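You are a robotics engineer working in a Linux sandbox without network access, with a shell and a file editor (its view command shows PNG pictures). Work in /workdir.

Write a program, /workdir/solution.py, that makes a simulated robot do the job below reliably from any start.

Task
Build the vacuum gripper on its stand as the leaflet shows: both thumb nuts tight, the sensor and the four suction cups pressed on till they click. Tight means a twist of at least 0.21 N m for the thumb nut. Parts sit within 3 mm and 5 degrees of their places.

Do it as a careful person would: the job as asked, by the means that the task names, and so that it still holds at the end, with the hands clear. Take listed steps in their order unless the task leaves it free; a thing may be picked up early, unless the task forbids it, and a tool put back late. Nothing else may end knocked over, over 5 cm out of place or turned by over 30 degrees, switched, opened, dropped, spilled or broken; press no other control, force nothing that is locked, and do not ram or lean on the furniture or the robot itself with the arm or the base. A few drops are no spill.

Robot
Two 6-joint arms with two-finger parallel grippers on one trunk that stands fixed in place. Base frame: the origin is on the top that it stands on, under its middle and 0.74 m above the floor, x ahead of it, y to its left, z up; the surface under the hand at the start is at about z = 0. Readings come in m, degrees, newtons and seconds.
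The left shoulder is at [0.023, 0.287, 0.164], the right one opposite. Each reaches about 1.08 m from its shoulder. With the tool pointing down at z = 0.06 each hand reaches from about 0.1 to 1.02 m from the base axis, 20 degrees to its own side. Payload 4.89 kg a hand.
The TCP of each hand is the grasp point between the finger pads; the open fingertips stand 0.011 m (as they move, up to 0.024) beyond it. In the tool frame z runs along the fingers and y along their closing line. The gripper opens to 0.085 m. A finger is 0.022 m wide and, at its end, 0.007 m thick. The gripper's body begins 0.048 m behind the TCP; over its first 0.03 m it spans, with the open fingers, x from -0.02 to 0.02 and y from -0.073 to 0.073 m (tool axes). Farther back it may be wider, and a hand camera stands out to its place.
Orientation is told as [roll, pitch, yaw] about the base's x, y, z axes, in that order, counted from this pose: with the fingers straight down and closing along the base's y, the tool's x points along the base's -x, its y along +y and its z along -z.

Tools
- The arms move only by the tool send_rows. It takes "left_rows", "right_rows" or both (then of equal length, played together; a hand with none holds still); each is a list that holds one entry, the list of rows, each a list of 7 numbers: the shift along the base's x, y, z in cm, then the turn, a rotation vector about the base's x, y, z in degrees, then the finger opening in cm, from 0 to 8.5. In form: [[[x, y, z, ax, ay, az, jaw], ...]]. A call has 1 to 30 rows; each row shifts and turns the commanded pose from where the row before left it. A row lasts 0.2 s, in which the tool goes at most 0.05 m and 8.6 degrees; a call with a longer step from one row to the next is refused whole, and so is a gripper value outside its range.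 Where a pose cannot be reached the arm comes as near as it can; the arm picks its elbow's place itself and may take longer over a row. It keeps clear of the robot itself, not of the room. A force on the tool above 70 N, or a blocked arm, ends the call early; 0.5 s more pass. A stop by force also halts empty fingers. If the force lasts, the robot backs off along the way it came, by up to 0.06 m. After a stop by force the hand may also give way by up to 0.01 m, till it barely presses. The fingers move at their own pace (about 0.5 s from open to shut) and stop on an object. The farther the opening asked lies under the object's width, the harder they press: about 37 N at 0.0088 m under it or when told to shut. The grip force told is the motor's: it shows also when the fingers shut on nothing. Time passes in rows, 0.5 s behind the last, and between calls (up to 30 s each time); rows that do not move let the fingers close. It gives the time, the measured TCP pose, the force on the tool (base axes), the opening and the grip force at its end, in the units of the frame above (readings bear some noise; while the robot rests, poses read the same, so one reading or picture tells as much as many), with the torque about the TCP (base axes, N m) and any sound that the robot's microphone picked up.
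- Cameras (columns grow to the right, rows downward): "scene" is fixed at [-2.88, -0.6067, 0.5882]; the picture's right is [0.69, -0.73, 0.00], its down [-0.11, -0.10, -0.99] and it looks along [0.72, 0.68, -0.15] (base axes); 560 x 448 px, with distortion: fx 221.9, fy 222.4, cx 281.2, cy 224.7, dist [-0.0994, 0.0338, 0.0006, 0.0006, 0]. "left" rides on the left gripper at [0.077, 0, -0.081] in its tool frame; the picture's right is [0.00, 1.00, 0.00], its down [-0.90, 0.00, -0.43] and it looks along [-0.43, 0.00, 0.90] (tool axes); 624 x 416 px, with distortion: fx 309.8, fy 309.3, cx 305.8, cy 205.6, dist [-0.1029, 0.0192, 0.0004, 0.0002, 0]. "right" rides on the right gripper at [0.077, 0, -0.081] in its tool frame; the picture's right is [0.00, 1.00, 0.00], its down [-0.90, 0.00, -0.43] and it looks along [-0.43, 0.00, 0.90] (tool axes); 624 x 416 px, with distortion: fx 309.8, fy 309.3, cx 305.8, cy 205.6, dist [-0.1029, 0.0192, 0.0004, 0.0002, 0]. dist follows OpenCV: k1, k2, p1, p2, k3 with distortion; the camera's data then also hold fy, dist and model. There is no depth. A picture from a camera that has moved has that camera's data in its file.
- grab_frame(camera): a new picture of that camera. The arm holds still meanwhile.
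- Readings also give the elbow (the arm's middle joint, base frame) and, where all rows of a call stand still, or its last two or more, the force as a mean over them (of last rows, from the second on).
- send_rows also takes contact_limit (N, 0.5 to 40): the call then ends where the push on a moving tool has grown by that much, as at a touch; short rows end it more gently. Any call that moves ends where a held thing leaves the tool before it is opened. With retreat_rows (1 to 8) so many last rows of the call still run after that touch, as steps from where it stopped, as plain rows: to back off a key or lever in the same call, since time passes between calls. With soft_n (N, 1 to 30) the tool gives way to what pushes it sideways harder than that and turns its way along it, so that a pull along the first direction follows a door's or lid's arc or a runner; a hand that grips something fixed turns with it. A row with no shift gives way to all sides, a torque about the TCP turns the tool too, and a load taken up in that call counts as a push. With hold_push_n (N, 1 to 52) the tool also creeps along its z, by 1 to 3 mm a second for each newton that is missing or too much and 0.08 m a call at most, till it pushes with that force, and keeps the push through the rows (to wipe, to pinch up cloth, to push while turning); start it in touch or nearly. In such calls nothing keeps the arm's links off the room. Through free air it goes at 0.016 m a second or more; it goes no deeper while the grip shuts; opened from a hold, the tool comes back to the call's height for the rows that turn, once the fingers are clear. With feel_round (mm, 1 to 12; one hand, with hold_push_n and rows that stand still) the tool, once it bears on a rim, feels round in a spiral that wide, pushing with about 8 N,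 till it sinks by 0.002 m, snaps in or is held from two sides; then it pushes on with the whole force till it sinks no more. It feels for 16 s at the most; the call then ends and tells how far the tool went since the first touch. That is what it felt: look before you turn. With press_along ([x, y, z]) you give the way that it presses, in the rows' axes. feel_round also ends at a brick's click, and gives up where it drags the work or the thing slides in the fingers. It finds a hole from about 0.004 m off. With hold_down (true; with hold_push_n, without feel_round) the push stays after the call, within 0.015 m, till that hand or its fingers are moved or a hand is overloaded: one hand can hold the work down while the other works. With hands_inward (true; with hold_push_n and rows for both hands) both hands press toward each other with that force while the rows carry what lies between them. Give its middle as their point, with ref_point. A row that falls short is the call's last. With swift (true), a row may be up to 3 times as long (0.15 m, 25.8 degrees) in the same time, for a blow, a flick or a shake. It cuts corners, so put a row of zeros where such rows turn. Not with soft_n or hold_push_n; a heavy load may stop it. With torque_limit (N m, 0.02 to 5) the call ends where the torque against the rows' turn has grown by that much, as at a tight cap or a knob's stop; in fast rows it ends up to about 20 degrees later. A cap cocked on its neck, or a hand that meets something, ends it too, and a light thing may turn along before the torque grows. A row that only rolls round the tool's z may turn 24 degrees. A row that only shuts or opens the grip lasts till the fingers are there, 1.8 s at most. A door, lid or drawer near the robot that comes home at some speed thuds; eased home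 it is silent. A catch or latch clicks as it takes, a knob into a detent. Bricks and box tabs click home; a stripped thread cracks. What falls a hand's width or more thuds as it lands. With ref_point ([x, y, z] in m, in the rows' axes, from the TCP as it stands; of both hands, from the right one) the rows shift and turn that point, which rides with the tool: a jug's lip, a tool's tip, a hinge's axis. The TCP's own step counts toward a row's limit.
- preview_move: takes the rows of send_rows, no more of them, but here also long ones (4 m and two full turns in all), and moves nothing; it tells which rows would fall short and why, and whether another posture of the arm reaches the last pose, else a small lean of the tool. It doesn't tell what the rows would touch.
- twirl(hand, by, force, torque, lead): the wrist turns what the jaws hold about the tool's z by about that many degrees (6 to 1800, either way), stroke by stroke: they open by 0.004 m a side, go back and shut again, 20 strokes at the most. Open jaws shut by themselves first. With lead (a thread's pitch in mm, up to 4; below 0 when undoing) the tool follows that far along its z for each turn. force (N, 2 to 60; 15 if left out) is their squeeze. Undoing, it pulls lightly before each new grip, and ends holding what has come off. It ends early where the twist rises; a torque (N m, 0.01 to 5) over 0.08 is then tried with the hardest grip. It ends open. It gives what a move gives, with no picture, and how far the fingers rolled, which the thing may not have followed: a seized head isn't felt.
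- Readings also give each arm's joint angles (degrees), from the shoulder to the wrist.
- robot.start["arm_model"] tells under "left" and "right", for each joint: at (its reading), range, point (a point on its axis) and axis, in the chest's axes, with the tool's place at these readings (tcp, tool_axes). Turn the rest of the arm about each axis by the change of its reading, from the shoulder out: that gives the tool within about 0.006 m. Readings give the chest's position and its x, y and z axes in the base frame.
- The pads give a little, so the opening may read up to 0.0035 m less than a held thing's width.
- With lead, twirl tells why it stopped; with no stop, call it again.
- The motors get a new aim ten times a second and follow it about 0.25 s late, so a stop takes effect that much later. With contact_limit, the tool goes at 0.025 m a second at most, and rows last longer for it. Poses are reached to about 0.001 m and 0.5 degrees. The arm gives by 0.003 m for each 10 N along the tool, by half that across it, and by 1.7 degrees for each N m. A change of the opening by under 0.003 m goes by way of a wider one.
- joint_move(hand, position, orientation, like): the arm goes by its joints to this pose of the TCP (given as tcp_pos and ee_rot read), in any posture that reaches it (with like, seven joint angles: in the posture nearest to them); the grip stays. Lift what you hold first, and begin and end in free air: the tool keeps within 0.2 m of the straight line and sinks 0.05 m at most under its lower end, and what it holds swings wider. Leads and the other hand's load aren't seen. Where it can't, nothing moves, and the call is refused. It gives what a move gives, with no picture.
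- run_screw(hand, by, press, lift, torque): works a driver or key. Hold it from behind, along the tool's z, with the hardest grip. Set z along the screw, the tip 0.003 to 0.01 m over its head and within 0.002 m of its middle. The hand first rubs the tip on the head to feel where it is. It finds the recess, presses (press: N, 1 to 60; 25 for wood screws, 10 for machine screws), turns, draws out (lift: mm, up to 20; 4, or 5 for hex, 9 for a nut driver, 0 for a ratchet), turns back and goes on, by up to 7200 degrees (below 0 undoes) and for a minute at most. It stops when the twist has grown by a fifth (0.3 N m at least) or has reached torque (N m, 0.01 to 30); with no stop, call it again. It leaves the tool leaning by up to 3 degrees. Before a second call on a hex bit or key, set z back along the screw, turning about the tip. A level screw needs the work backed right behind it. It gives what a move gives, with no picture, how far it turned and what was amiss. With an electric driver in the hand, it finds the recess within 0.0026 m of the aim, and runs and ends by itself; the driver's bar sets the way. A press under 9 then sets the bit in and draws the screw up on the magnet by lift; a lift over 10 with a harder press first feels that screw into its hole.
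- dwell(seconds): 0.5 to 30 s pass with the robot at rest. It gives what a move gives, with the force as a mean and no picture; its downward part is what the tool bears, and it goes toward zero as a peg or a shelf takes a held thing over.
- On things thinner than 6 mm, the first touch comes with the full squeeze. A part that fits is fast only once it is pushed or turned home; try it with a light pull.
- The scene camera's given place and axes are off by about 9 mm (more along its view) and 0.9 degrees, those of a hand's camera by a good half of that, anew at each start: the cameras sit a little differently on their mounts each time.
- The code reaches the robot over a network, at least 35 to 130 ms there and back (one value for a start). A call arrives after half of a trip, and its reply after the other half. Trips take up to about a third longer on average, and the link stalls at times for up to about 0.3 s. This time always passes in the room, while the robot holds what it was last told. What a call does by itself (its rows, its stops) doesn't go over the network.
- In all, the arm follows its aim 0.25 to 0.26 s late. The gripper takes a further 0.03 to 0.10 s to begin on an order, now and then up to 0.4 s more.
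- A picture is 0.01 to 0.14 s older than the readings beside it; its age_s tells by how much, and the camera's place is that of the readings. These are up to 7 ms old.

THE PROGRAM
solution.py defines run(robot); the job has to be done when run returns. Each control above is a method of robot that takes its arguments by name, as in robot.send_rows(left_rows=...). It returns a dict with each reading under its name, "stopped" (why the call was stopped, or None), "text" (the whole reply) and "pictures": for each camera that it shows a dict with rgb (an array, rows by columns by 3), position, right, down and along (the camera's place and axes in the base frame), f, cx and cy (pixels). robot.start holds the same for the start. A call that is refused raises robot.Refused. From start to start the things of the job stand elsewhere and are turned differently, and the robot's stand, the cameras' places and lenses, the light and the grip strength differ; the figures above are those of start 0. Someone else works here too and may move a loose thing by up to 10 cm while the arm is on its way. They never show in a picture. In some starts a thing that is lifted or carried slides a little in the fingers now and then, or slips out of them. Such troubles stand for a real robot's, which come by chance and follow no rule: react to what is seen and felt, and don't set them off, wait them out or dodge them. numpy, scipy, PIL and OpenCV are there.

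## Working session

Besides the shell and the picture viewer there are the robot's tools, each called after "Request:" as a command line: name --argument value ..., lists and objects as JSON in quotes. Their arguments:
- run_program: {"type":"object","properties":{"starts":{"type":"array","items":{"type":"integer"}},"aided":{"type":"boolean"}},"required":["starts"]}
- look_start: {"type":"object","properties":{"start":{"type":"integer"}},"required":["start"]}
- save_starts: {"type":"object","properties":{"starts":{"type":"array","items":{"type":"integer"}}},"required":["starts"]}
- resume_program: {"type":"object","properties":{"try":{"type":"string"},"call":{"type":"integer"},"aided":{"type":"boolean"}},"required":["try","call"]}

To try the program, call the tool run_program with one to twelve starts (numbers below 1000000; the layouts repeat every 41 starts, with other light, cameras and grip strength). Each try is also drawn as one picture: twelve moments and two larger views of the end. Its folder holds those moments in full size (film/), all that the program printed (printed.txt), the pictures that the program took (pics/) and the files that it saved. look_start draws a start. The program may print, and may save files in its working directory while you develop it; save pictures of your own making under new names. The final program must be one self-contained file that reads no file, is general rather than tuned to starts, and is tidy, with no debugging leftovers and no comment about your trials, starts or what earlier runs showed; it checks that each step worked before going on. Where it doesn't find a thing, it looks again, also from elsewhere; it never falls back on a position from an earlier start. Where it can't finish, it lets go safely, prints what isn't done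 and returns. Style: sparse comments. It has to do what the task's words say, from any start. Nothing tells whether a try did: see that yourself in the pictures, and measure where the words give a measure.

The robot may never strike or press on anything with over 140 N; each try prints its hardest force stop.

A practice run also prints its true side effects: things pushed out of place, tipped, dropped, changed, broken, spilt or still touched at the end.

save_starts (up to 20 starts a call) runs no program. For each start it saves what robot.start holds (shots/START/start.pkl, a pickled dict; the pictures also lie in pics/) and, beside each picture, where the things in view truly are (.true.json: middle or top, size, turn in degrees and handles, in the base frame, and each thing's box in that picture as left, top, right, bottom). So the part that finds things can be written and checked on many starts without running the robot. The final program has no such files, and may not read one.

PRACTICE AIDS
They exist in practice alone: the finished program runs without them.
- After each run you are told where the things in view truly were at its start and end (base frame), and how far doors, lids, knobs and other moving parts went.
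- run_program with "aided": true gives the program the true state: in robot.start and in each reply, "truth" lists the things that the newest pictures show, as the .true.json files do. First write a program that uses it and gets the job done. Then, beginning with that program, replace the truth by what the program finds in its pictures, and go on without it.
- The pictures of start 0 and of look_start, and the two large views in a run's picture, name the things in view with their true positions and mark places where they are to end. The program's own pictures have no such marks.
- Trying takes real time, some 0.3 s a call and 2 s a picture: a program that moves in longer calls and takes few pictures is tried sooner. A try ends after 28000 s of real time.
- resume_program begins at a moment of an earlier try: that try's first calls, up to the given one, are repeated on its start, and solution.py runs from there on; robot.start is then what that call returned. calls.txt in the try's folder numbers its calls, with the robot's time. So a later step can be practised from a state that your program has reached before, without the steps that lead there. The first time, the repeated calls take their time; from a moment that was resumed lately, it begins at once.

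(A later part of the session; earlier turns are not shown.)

Request:
run_program --starts '[182,146,147,148,150,151,152,154,155,157,158]' --aided false

```text
start 182: the program ran to its end; ended at 834 s after 332 calls; force stops 0; side effects: none; picture: runs/068_start182/film.png
truly, at the start (base frame, m): gripper frame middle [0.403, 0.427, 0.017], turned 163.0 degrees; thumb nut middle [0.269, -0.057, 0.01], turned -113.0 degrees; carton sensor middle [0.327, -0.15, 0.019], turned -163.0 degrees; suction cup middle [0.181, -0.305, 0.021], turned -67.0 degrees; suction cup middle [0.389, -0.308, 0.021], turned -37.0 degrees; suction cup middle [0.344, -0.045, 0.021], turned 30.0 degrees; leaflet middle [0.558, 0.079, 0.133], turned -87.0 degrees; sensor rest middle [0.4, -0.16, 0.007], turned -90.0 degrees; parts bin middle [0.675, -0.36, 0.038], turned -92.0 degrees
truly, at the end (base frame, m): gripper frame middle [0.296, 0.1, 0.063], turned 90.0 degrees; thumb nut middle [0.295, 0.05, 0.071], turned -135.0 degrees; thumb nut middle [0.295, 0.15, 0.071], turned 16.0 degrees; carton sensor middle [0.296, 0.1, 0.081], turned -133.0 degrees; suction cup middle [0.243, 0.205, 0.089], turned 1.0 degrees; suction cup middle [0.348, -0.005, 0.089], turned -22.0 degrees; suction cup middle [0.244, -0.005, 0.089], turned 16.0 degrees; suction cup middle [0.347, 0.205, 0.089], turned -137.0 degrees; leaflet middle [0.558, 0.079, 0.133], turned -87.0 degrees; sensor rest middle [0.4, -0.16, 0.007], turned -90.0 degrees
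Trying again: the cup slipped out of the fingers.
The vacuum gripper is built.

start 146: the program ran to its end; ended at 971 s after 398 calls; force stops 0; side effects: none; picture: runs/068_start146/film.png
truly, at the start (base frame, m): gripper frame middle [0.288, 0.286, 0.017], turned -64.0 degrees; thumb nut middle [0.037, -0.165, 0.01], turned -124.0 degrees; suction cup middle [0.49, 0.024, 0.021], turned -98.0 degrees; suction cup middle [0.308, -0.097, 0.021], turned 10.0 degrees; suction cup middle [0.422, -0.288, 0.021], turned -12.0 degrees; suction cup middle [0.415, 0.061, 0.021], turned -129.0 degrees; sensor rest middle [0.4, -0.21, 0.007], turned -90.0 degrees; leaflet middle [0.666, 0.007, 0.133], turned -89.0 degrees; parts bin middle [0.675, -0.41, 0.038], turned -92.0 degrees; parts bin middle [0.675, -0.55, 0.038], turned -87.0 degrees
truly, at the end (base frame, m): gripper frame middle [0.295, 0.05, 0.063], turned -90.0 degrees; thumb nut middle [0.295, 0.1, 0.071], turned 18.0 degrees; thumb nut middle [0.295, 0.0, 0.071], turned -127.0 degrees; carton sensor middle [0.295, 0.05, 0.081], turned -60.0 degrees; suction cup middle [0.242, 0.155, 0.089], turned -98.0 degrees; suction cup middle [0.243, -0.055, 0.089], turned 21.0 degrees; suction cup middle [0.346, 0.155, 0.089], turned 62.0 degrees; suction cup middle [0.347, -0.055, 0.089], turned -151.0 degrees; sensor rest middle [0.4, -0.21, 0.007], turned -90.0 degrees; leaflet middle [0.666, 0.007, 0.133], turned -89.0 degrees
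Trying again: the nut does not lie as it did.
Trying again: the nut slipped out of the fingers.
The vacuum gripper is built.

start 147: the program ran to its end; ended at 798 s after 315 calls; force stops 0; side effects: none; picture: runs/068_start147/film.png
truly, at the start (base frame, m): gripper frame middle [0.333, 0.227, 0.017], turned 172.0 degrees; thumb nut middle [0.392, -0.277, 0.01], turned 5.0 degrees; carton sensor middle [0.467, -0.332, 0.019], turned -138.0 degrees; suction cup middle [0.391, 0.052, 0.021], turned -107.0 degrees; suction cup middle [0.479, 0.004, 0.021], turned -14.0 degrees; leaflet middle [0.647, 0.02, 0.133], turned -96.0 degrees; sensor rest middle [0.4, -0.16, 0.007], turned -90.0 degrees; parts bin middle [0.675, -0.36, 0.038], turned -92.0 degrees
truly, at the end (base frame, m): gripper frame middle [0.294, 0.099, 0.063], turned 90.0 degrees; thumb nut middle [0.295, 0.15, 0.071], turned 156.0 degrees; thumb nut middle [0.295, 0.05, 0.071], turned 75.0 degrees; carton sensor middle [0.294, 0.099, 0.081], turned -65.0 degrees; suction cup middle [0.346, 0.204, 0.089], turned -137.0 degrees; suction cup middle [0.242, 0.204, 0.089], turned 3.0 degrees; suction cup middle [0.347, -0.006, 0.089], turned -13.0 degrees; suction cup middle [0.243, -0.006, 0.089], turned -59.0 degrees; leaflet middle [0.647, 0.02, 0.133], turned -96.0 degrees; sensor rest middle [0.4, -0.16, 0.007], turned -90.0 degrees
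Trying again: the sensor does not lie as it did.
The vacuum gripper is built.

start 148: the program ran to its end; ended at 1074 s after 472 calls; force stops 0; side effects: none; picture: runs/068_start148/film.png
truly, at the start (base frame, m): gripper frame middle [0.324, 0.251, 0.017], turned 166.0 degrees; carton sensor middle [0.432, -0.047, 0.019], turned 33.0 degrees; suction cup middle [0.384, -0.316, 0.021], turned 70.0 degrees; suction cup middle [0.524, -0.27, 0.021], turned -59.0 degrees; suction cup middle [0.407, 0.033, 0.021], turned 92.0 degrees; leaflet middle [0.603, 0.117, 0.133], turned -94.0 degrees; sensor rest middle [0.4, -0.21, 0.007], turned -90.0 degrees; parts bin middle [0.675, -0.41, 0.038], turned -92.0 degrees
truly, at the end (base frame, m): gripper frame middle [0.295, 0.051, 0.063], turned 90.0 degrees; thumb nut middle [0.295, 0.1, 0.071], turned 99.0 degrees; thumb nut middle [0.295, 0.0, 0.071], turned -26.0 degrees; carton sensor middle [0.295, 0.051, 0.081], turned 63.0 degrees; suction cup middle [0.243, -0.054, 0.089], turned 115.0 degrees; suction cup middle [0.347, -0.055, 0.089], turned -44.0 degrees; suction cup middle [0.347, 0.155, 0.089], turned 122.0 degrees; suction cup middle [0.243, 0.156, 0.089], turned 75.0 degrees; leaflet middle [0.603, 0.117, 0.133], turned -94.0 degrees; sensor rest middle [0.4, -0.21, 0.007], turned -90.0 degrees
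Trying again: the nut slipped out of the fingers.
Trying again: the fingers did not close on the nut.
Trying again: the fingers did not close on the nut.
The vacuum gripper is built.

start 150: the program ran to its end; ended at 760 s after 291 calls; force stops 0; side effects: none; picture: runs/068_start150/film.png
truly, at the start (base frame, m): gripper frame middle [0.285, 0.245, 0.017], turned 149.0 degrees; thumb nut middle [0.549, -0.311, 0.01], turned 144.0 degrees; carton sensor middle [0.253, -0.159, 0.019], turned 133.0 degrees; suction cup middle [0.413, -0.158, 0.021], turned -178.0 degrees; suction cup middle [0.247, -0.31, 0.021], turned -23.0 degrees; suction cup middle [0.323, -0.168, 0.021], turned 175.0 degrees; leaflet middle [0.608, 0.079, 0.133], turned -89.0 degrees; sensor rest middle [0.4, -0.26, 0.007], turned -90.0 degrees; parts bin middle [0.675, -0.46, 0.038], turned -92.0 degrees; parts bin middle [0.675, -0.6, 0.038], turned -87.0 degrees
truly, at the end (base frame, m): gripper frame middle [0.295, 0.0, 0.063], turned 90.0 degrees; thumb nut middle [0.295, 0.05, 0.071], turned -180.0 degrees; thumb nut middle [0.295, -0.05, 0.071], turned -155.0 degrees; carton sensor middle [0.295, 0.0, 0.081], turned 152.0 degrees; suction cup middle [0.346, -0.105, 0.089], turned -180.0 degrees; suction cup middle [0.347, 0.105, 0.089], turned -103.0 degrees; suction cup middle [0.243, 0.105, 0.089], turned -8.0 degrees; suction cup middle [0.242, -0.105, 0.089], turned 176.0 degrees; leaflet middle [0.608, 0.079, 0.133], turned -89.0 degrees; sensor rest middle [0.4, -0.26, 0.007], turned -90.0 degrees
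The vacuum gripper is built.

start 151: the program ran to its end; ended at 971 s after 400 calls; force stops 0; side effects: none; picture: runs/068_start151/film.png
truly, at the start (base frame, m): gripper frame middle [0.291, 0.425, 0.017], turned -102.0 degrees; carton sensor middle [0.402, -0.357, 0.019], turned -22.0 degrees; suction cup middle [0.383, -0.025, 0.021], turned -10.0 degrees; suction cup middle [0.452, -0.257, 0.021], turned 47.0 degrees; suction cup middle [0.532, -0.125, 0.021], turned 74.0 degrees; sensor rest middle [0.4, -0.11, 0.007], turned -90.0 degrees; leaflet middle [0.649, 0.136, 0.133], turned -93.0 degrees; parts bin middle [0.675, -0.31, 0.038], turned -92.0 degrees; parts bin middle [0.675, -0.45, 0.038], turned -87.0 degrees
truly, at the end (base frame, m): gripper frame middle [0.295, 0.151, 0.063], turned -90.0 degrees; thumb nut middle [0.295, 0.2, 0.071], turned 119.0 degrees; thumb nut middle [0.295, 0.1, 0.071], turned 139.0 degrees; carton sensor middle [0.295, 0.151, 0.081], turned 51.0 degrees; suction cup middle [0.348, 0.255, 0.089], turned 19.0 degrees; suction cup middle [0.347, 0.045, 0.089], turned 60.0 degrees; suction cup middle [0.243, 0.046, 0.089], turned -159.0 degrees; suction cup middle [0.244, 0.256, 0.089], turned -76.0 degrees; leaflet middle [0.649, 0.136, 0.133], turned -93.0 degrees; sensor rest middle [0.4, -0.11, 0.007], turned -90.0 degrees
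Trying again: the nut does not lie as it did.
Trying again: the frame slipped out of the fingers.
Trying again: the sensor does not lie as it did.
The vacuum gripper is built.

start 152: the program ran to its end; ended at 818 s after 309 calls; force stops 0; side effects: none; picture: runs/068_start152/film.png
truly, at the start (base frame, m): gripper frame middle [0.198, 0.118, 0.017], turned 52.0 degrees; thumb nut middle [0.373, -0.552, 0.01], turned -96.0 degrees; thumb nut middle [0.404, -0.2, 0.01], turned -42.0 degrees; carton sensor middle [0.193, -0.48, 0.019], turned 143.0 degrees; suction cup middle [0.378, 0.063, 0.021], turned 73.0 degrees; suction cup middle [0.492, -0.226, 0.021], turned -144.0 degrees; suction cup middle [0.399, -0.476, 0.021], turned 146.0 degrees; sensor rest middle [0.4, -0.36, 0.007], turned -90.0 degrees; leaflet middle [0.654, -0.016, 0.133], turned -89.0 degrees; parts bin middle [0.675, -0.56, 0.038], turned -92.0 degrees
truly, at the end (base frame, m): gripper frame middle [0.295, -0.1, 0.063], turned 90.0 degrees; thumb nut middle [0.295, -0.05, 0.071], turned 21.0 degrees; thumb nut middle [0.295, -0.15, 0.071], turned 10.0 degrees; carton sensor middle [0.295, -0.1, 0.081], turned -159.0 degrees; suction cup middle [0.346, -0.205, 0.089], turned 13.0 degrees; suction cup middle [0.347, 0.005, 0.089], turned -116.0 degrees; suction cup middle [0.242, -0.205, 0.089], turned 138.0 degrees; suction cup middle [0.243, 0.005, 0.089], turned -109.0 degrees; sensor rest middle [0.4, -0.36, 0.007], turned -90.0 degrees; leaflet middle [0.654, -0.016, 0.133], turned -89.0 degrees
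The vacuum gripper is built.

start 154: the program ran to its end; ended at 838 s after 322 calls; force stops 0; side effects: none; picture: runs/068_start154/film.png
truly, at the start (base frame, m): gripper frame middle [0.288, 0.412, 0.017], turned -126.0 degrees; thumb nut middle [0.483, -0.095, 0.01], turned 63.0 degrees; suction cup middle [0.442, 0.072, 0.021], turned -123.0 degrees; sensor rest middle [0.4, -0.11, 0.007], turned -90.0 degrees; parts bin middle [0.675, -0.31, 0.038], turned -92.0 degrees; leaflet middle [0.633, 0.202, 0.133], turned -97.0 degrees; parts bin middle [0.675, -0.45, 0.038], turned -87.0 degrees
truly, at the end (base frame, m): gripper frame middle [0.295, 0.15, 0.063], turned -90.0 degrees; thumb nut middle [0.295, 0.1, 0.071], turned 51.0 degrees; thumb nut middle [0.295, 0.2, 0.071], turned 102.0 degrees; carton sensor middle [0.295, 0.15, 0.081], turned 80.0 degrees; suction cup middle [0.242, 0.046, 0.089], turned 38.0 degrees; suction cup middle [0.243, 0.256, 0.089], turned -175.0 degrees; suction cup middle [0.346, 0.045, 0.089], turned -6.0 degrees; suction cup middle [0.347, 0.255, 0.089], turned -93.0 degrees; leaflet middle [0.633, 0.202, 0.133], turned -97.0 degrees; sensor rest middle [0.4, -0.11, 0.007], turned -90.0 degrees
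Trying again: the nut slipped out of the fingers.
The vacuum gripper is built.

start 155: the program ran to its end; ended at 852 s after 337 calls; force stops 0; side effects: none; picture: runs/068_start155/film.png
truly, at the start (base frame, m): gripper frame middle [0.368, 0.48, 0.017], turned -148.0 degrees; suction cup middle [0.487, 0.111, 0.021], turned 94.0 degrees; suction cup middle [0.429, 0.197, 0.021], turned -177.0 degrees; leaflet middle [0.644, 0.095, 0.133], turned -90.0 degrees; sensor rest middle [0.4, -0.16, 0.007], turned -90.0 degrees; parts bin middle [0.675, -0.36, 0.038], turned -92.0 degrees
truly, at the end (base frame, m): gripper frame middle [0.295, 0.099, 0.063], turned 90.0 degrees; thumb nut middle [0.295, 0.15, 0.071], turned -42.0 degrees; thumb nut middle [0.295, 0.05, 0.071], turned -101.0 degrees; carton sensor middle [0.295, 0.099, 0.081], turned -6.0 degrees; suction cup middle [0.242, -0.005, 0.089], turned -39.0 degrees; suction cup middle [0.347, 0.204, 0.089], turned 92.0 degrees; suction cup middle [0.243, 0.205, 0.089], turned 100.0 degrees; suction cup middle [0.346, -0.006, 0.089], turned 152.0 degrees; leaflet middle [0.644, 0.095, 0.133], turned -90.0 degrees; sensor rest middle [0.4, -0.16, 0.007], turned -90.0 degrees
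Trying again: the nut slipped out of the fingers.
The vacuum gripper is built.

start 157: the program ran to its end; ended at 887 s after 347 calls; force stops 0; side effects: none; picture: runs/068_start157/film.png
truly, at the start (base frame, m): gripper frame middle [0.337, 0.487, 0.017], turned 74.0 degrees; thumb nut middle [0.279, -0.029, 0.01], turned -156.0 degrees; thumb nut middle [0.423, -0.223, 0.01], turned 64.0 degrees; carton sensor middle [0.399, 0.094, 0.019], turned 62.0 degrees; suction cup middle [0.493, -0.093, 0.021], turned -106.0 degrees; suction cup middle [0.277, 0.308, 0.021], turned 176.0 degrees; suction cup middle [0.366, 0.006, 0.021], turned -22.0 degrees; leaflet middle [0.613, 0.223, 0.133], turned -95.0 degrees; sensor rest middle [0.4, -0.11, 0.007], turned -90.0 degrees; parts bin middle [0.675, -0.31, 0.038], turned -92.0 degrees
truly, at the end (base frame, m): gripper frame middle [0.295, 0.15, 0.063], turned -91.0 degrees; thumb nut middle [0.295, 0.1, 0.071], turned -150.0 degrees; thumb nut middle [0.295, 0.2, 0.071], turned 113.0 degrees; carton sensor middle [0.295, 0.15, 0.081], turned 2.0 degrees; suction cup middle [0.244, 0.255, 0.089], turned 178.0 degrees; suction cup middle [0.348, 0.254, 0.089], turned -30.0 degrees; suction cup middle [0.345, 0.044, 0.089], turned 176.0 degrees; suction cup middle [0.241, 0.045, 0.089], turned -23.0 degrees; leaflet middle [0.613, 0.223, 0.133], turned -95.0 degrees; sensor rest middle [0.4, -0.11, 0.007], turned -90.0 degrees
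Trying again: the cup does not lie as it did.
The vacuum gripper is built.

start 158: the program ran to its end; ended at 854 s after 318 calls; force stops 0; side effects: none; picture: runs/068_start158/film.png
truly, at the start (base frame, m): gripper frame middle [0.281, 0.349, 0.017], turned 136.0 degrees; carton sensor middle [0.269, -0.39, 0.019], turned -171.0 degrees; suction cup middle [0.428, 0.059, 0.021], turned 131.0 degrees; suction cup middle [0.416, -0.028, 0.021], turned 5.0 degrees; leaflet middle [0.643, -0.021, 0.133], turned -89.0 degrees; parts bin middle [0.675, -0.46, 0.038], turned -92.0 degrees; sensor rest middle [0.4, -0.26, 0.007], turned -90.0 degrees; parts bin middle [0.675, -0.6, 0.038], turned -87.0 degrees
truly, at the end (base frame, m): gripper frame middle [0.295, -0.001, 0.063], turned -90.0 degrees; thumb nut middle [0.295, -0.05, 0.071], turned -39.0 degrees; thumb nut middle [0.295, 0.05, 0.071], turned -159.0 degrees; carton sensor middle [0.295, -0.001, 0.081], turned -171.0 degrees; suction cup middle [0.242, 0.104, 0.089], turned -11.0 degrees; suction cup middle [0.244, -0.106, 0.089], turned -53.0 degrees; suction cup middle [0.346, 0.105, 0.089], turned 146.0 degrees; suction cup middle [0.348, -0.105, 0.089], turned -9.0 degrees; sensor rest middle [0.4, -0.26, 0.007], turned -90.0 degrees; leaflet middle [0.643, -0.021, 0.133], turned -89.0 degrees
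Trying again: the nut does not lie as it did.
The vacuum gripper is built.
```

View /workdir/runs/068_start151/film.png

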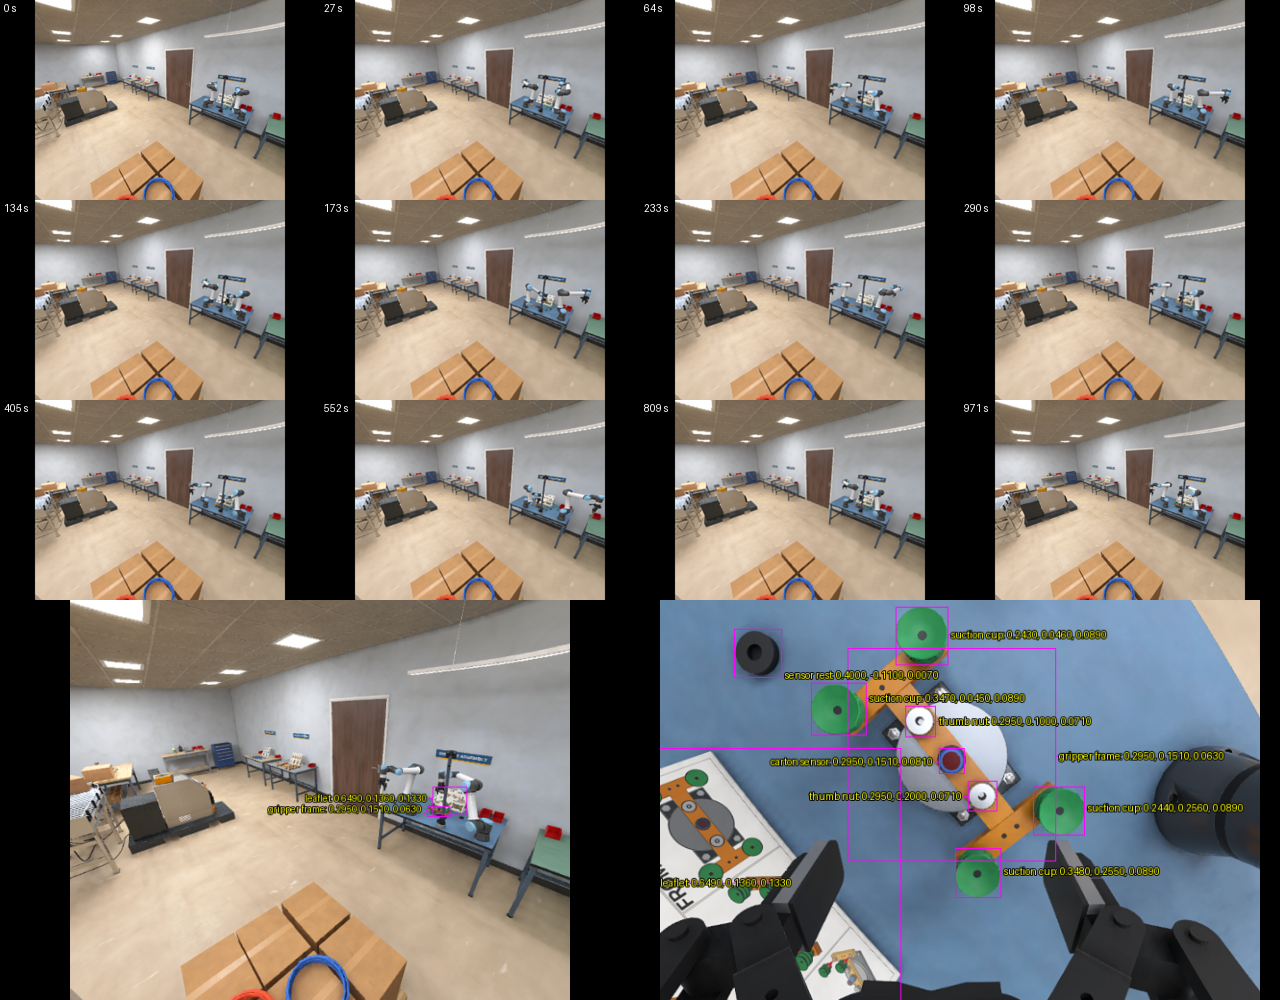

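```bash
cd /workdir; cmp solution.py bak/sol_final5.py && echo same; wc -l runs/067_start149/calls.txt runs/067_start182/calls.txt runs/068_start148/calls.txt; ls runs/067_start149/pics/*.png | wc -l; cat runs/067_start149/printed.txt; ls -l --time-style=full-iso runs/067_start149/pics/000_left.png runs/067_start149/film.png runs/067_start182/pics/000_left.png runs/067_start182/film.png; grep -n "open(\|LOG\|CHECKPOINT\|truth\|imwrite\|pickle" solution.py; grep -n "#" solution.py | grep -v "\-\-\-\-"; for r in runs/068_*; do echo $r clicks $(grep -ci click $r/calls.txt) thuds $(grep -ci thud $r/calls.txt) cracks $(grep -ci crack $r/calls.txt); done; tail -3 runs/068_start151/calls.txt
```

```text
same
  551 runs/067_start149/calls.txt
 1547 runs/067_start182/calls.txt
  472 runs/068_start148/calls.txt
 2570 total
124
Trying again: the frame does not lie as it did.
Trying again: the nut slipped out of the fingers.
Trying again: the sensor slipped out of the fingers.
Trying again: the sensor does not lie as it did.
Trying again: the sensor does not lie as it did.
Trying again: the sensor does not lie as it did.
Trying again: the sensor does not lie as it did.
Trying again: the sensor does not lie as it did.
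Trying again: the sensor does not lie as it did.
Trying again: the sensor does not lie as it did.
Trying again: the sensor does not lie as it did.
Trying again: the sensor does not lie as it did.
Trying again: the sensor does not lie as it did.
Trying again: the sensor does not lie as it did.
Trying again: the sensor does not lie as it did.
Stopped: the sensor does not lie as it did. Not done: the sensor, suction cup 1, suction cup 2, suction cup 3, suction cup 4, the last look.
-rw-r--r-- 1 agent agent 1178228 1970-01-01 00:00:00.000000000 +0000 runs/067_start149/film.png
-rw-r--r-- 1 agent agent  318011 1970-01-01 00:00:00.000000000 +0000 runs/067_start149/pics/000_left.png
-rw-r--r-- 1 agent agent 1107886 1970-01-01 00:00:00.000000000 +0000 runs/067_start182/film.png
-rw-r--r-- 1 agent agent  304792 1970-01-01 00:00:00.000000000 +0000 runs/067_start182/pics/000_left.png
22:# Sizes in metres. A part is held at the height "hold" of its axis, with the TCP "back" behind that place.
23:# Its silhouette is looked for at the tilts (degrees).
31:# The round parts as convex pieces, each a list of rings (height, radius).
43:# How far the table reaches from the stand, less a margin. Behind it is a wall.
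307:    BULGE = 0.024  # the shoulder's housing meets things this far outside its two spheres
374:TABLE_TINT = 1.42  # the table's blue over its red; a camera that shows less has a warm cast
654:            light -= light.mean(-1, keepdims=True)  # unlike brightness, colour hardly changes with glare and shade
875:SLACK = 0.024  # how much nearer than usual an arm may try to come to the robot's own links
905:        self.loads = dict.fromkeys(HANDS)  # held things, their poses in the tool's axes
907:        self.lost = None  # a thing that has to be looked for, at its last known pose
908:        # Cautious guesses until the table has been seen:
914:        self.misses = []  # stances that did not work out
915:        self.dead_ends = []  # stances to which there is no way
1172:# Each shot is a turn from the easiest yaw, a lean, a distance and a place across the picture.
1366:        self.first_sight = None  # the held part's picture and pose when it was gripped
1367:        self.former_rest = None  # how the held part lay, moved to the origin
1450:        self.lost = thing  # until it is safe in the hand
1718:            self.set_jaws(hand, NUT_TOUCH)  # fingers that shut in one go strike a fixed nut hard
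1726:        creep = 0.0045 if travel > 0.93 * NUT_TRAVEL else 0.002  # the fingers may wander up the nut
runs/068_start146 clicks 0 thuds 0 cracks 0
runs/068_start147 clicks 0 thuds 0 cracks 0
runs/068_start148 clicks 0 thuds 0 cracks 0
runs/068_start150 clicks 0 thuds 0 cracks 0
runs/068_start151 clicks 0 thuds 0 cracks 0
runs/068_start152 clicks 0 thuds 0 cracks 0
runs/068_start154 clicks 0 thuds 0 cracks 0
runs/068_start155 clicks 0 thuds 0 cracks 0
runs/068_start157 clicks 0 thuds 0 cracks 0
runs/068_start158 clicks 0 thuds 0 cracks 0
runs/068_start182 clicks 0 thuds 0 cracks 0
398 969.9 s send_rows
399 970.6 s send_rows
400 971.4 s send_rowsgrep: warning: stray \ before -
grep: warning: stray \ before -
grep: warning: stray \ before -
```

Request:
run_program --starts '[149]' --aided false

```text
start 149: the program ran to its end; ended at 876 s after 330 calls; force stops 0; side effects: none; picture: runs/069_start149/film.png
truly, at the start (base frame, m): gripper frame middle [0.398, 0.377, 0.017], turned 79.0 degrees; thumb nut middle [0.172, -0.377, 0.01], turned -120.0 degrees; carton sensor middle [0.218, -0.309, 0.019], turned -63.0 degrees; suction cup middle [0.166, -0.052, 0.021], turned -117.0 degrees; suction cup middle [0.382, -0.1, 0.021], turned 146.0 degrees; suction cup middle [0.42, -0.357, 0.021], turned 161.0 degrees; suction cup middle [0.299, -0.32, 0.021], turned -119.0 degrees; leaflet middle [0.631, 0.005, 0.133], turned -79.0 degrees; parts bin middle [0.675, -0.46, 0.038], turned -92.0 degrees; sensor rest middle [0.4, -0.26, 0.007], turned -90.0 degrees
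truly, at the end (base frame, m): gripper frame middle [0.295, 0.0, 0.063], turned -90.0 degrees; thumb nut middle [0.295, 0.05, 0.071], turned -170.0 degrees; thumb nut middle [0.295, -0.05, 0.071], turned 82.0 degrees; carton sensor middle [0.295, 0.0, 0.081], turned -18.0 degrees; suction cup middle [0.347, -0.105, 0.089], turned -90.0 degrees; suction cup middle [0.242, 0.105, 0.089], turned -170.0 degrees; suction cup middle [0.346, 0.105, 0.089], turned -145.0 degrees; suction cup middle [0.243, -0.105, 0.089], turned -59.0 degrees; leaflet middle [0.631, 0.005, 0.133], turned -79.0 degrees; sensor rest middle [0.4, -0.26, 0.007], turned -90.0 degrees
The vacuum gripper is built.
```

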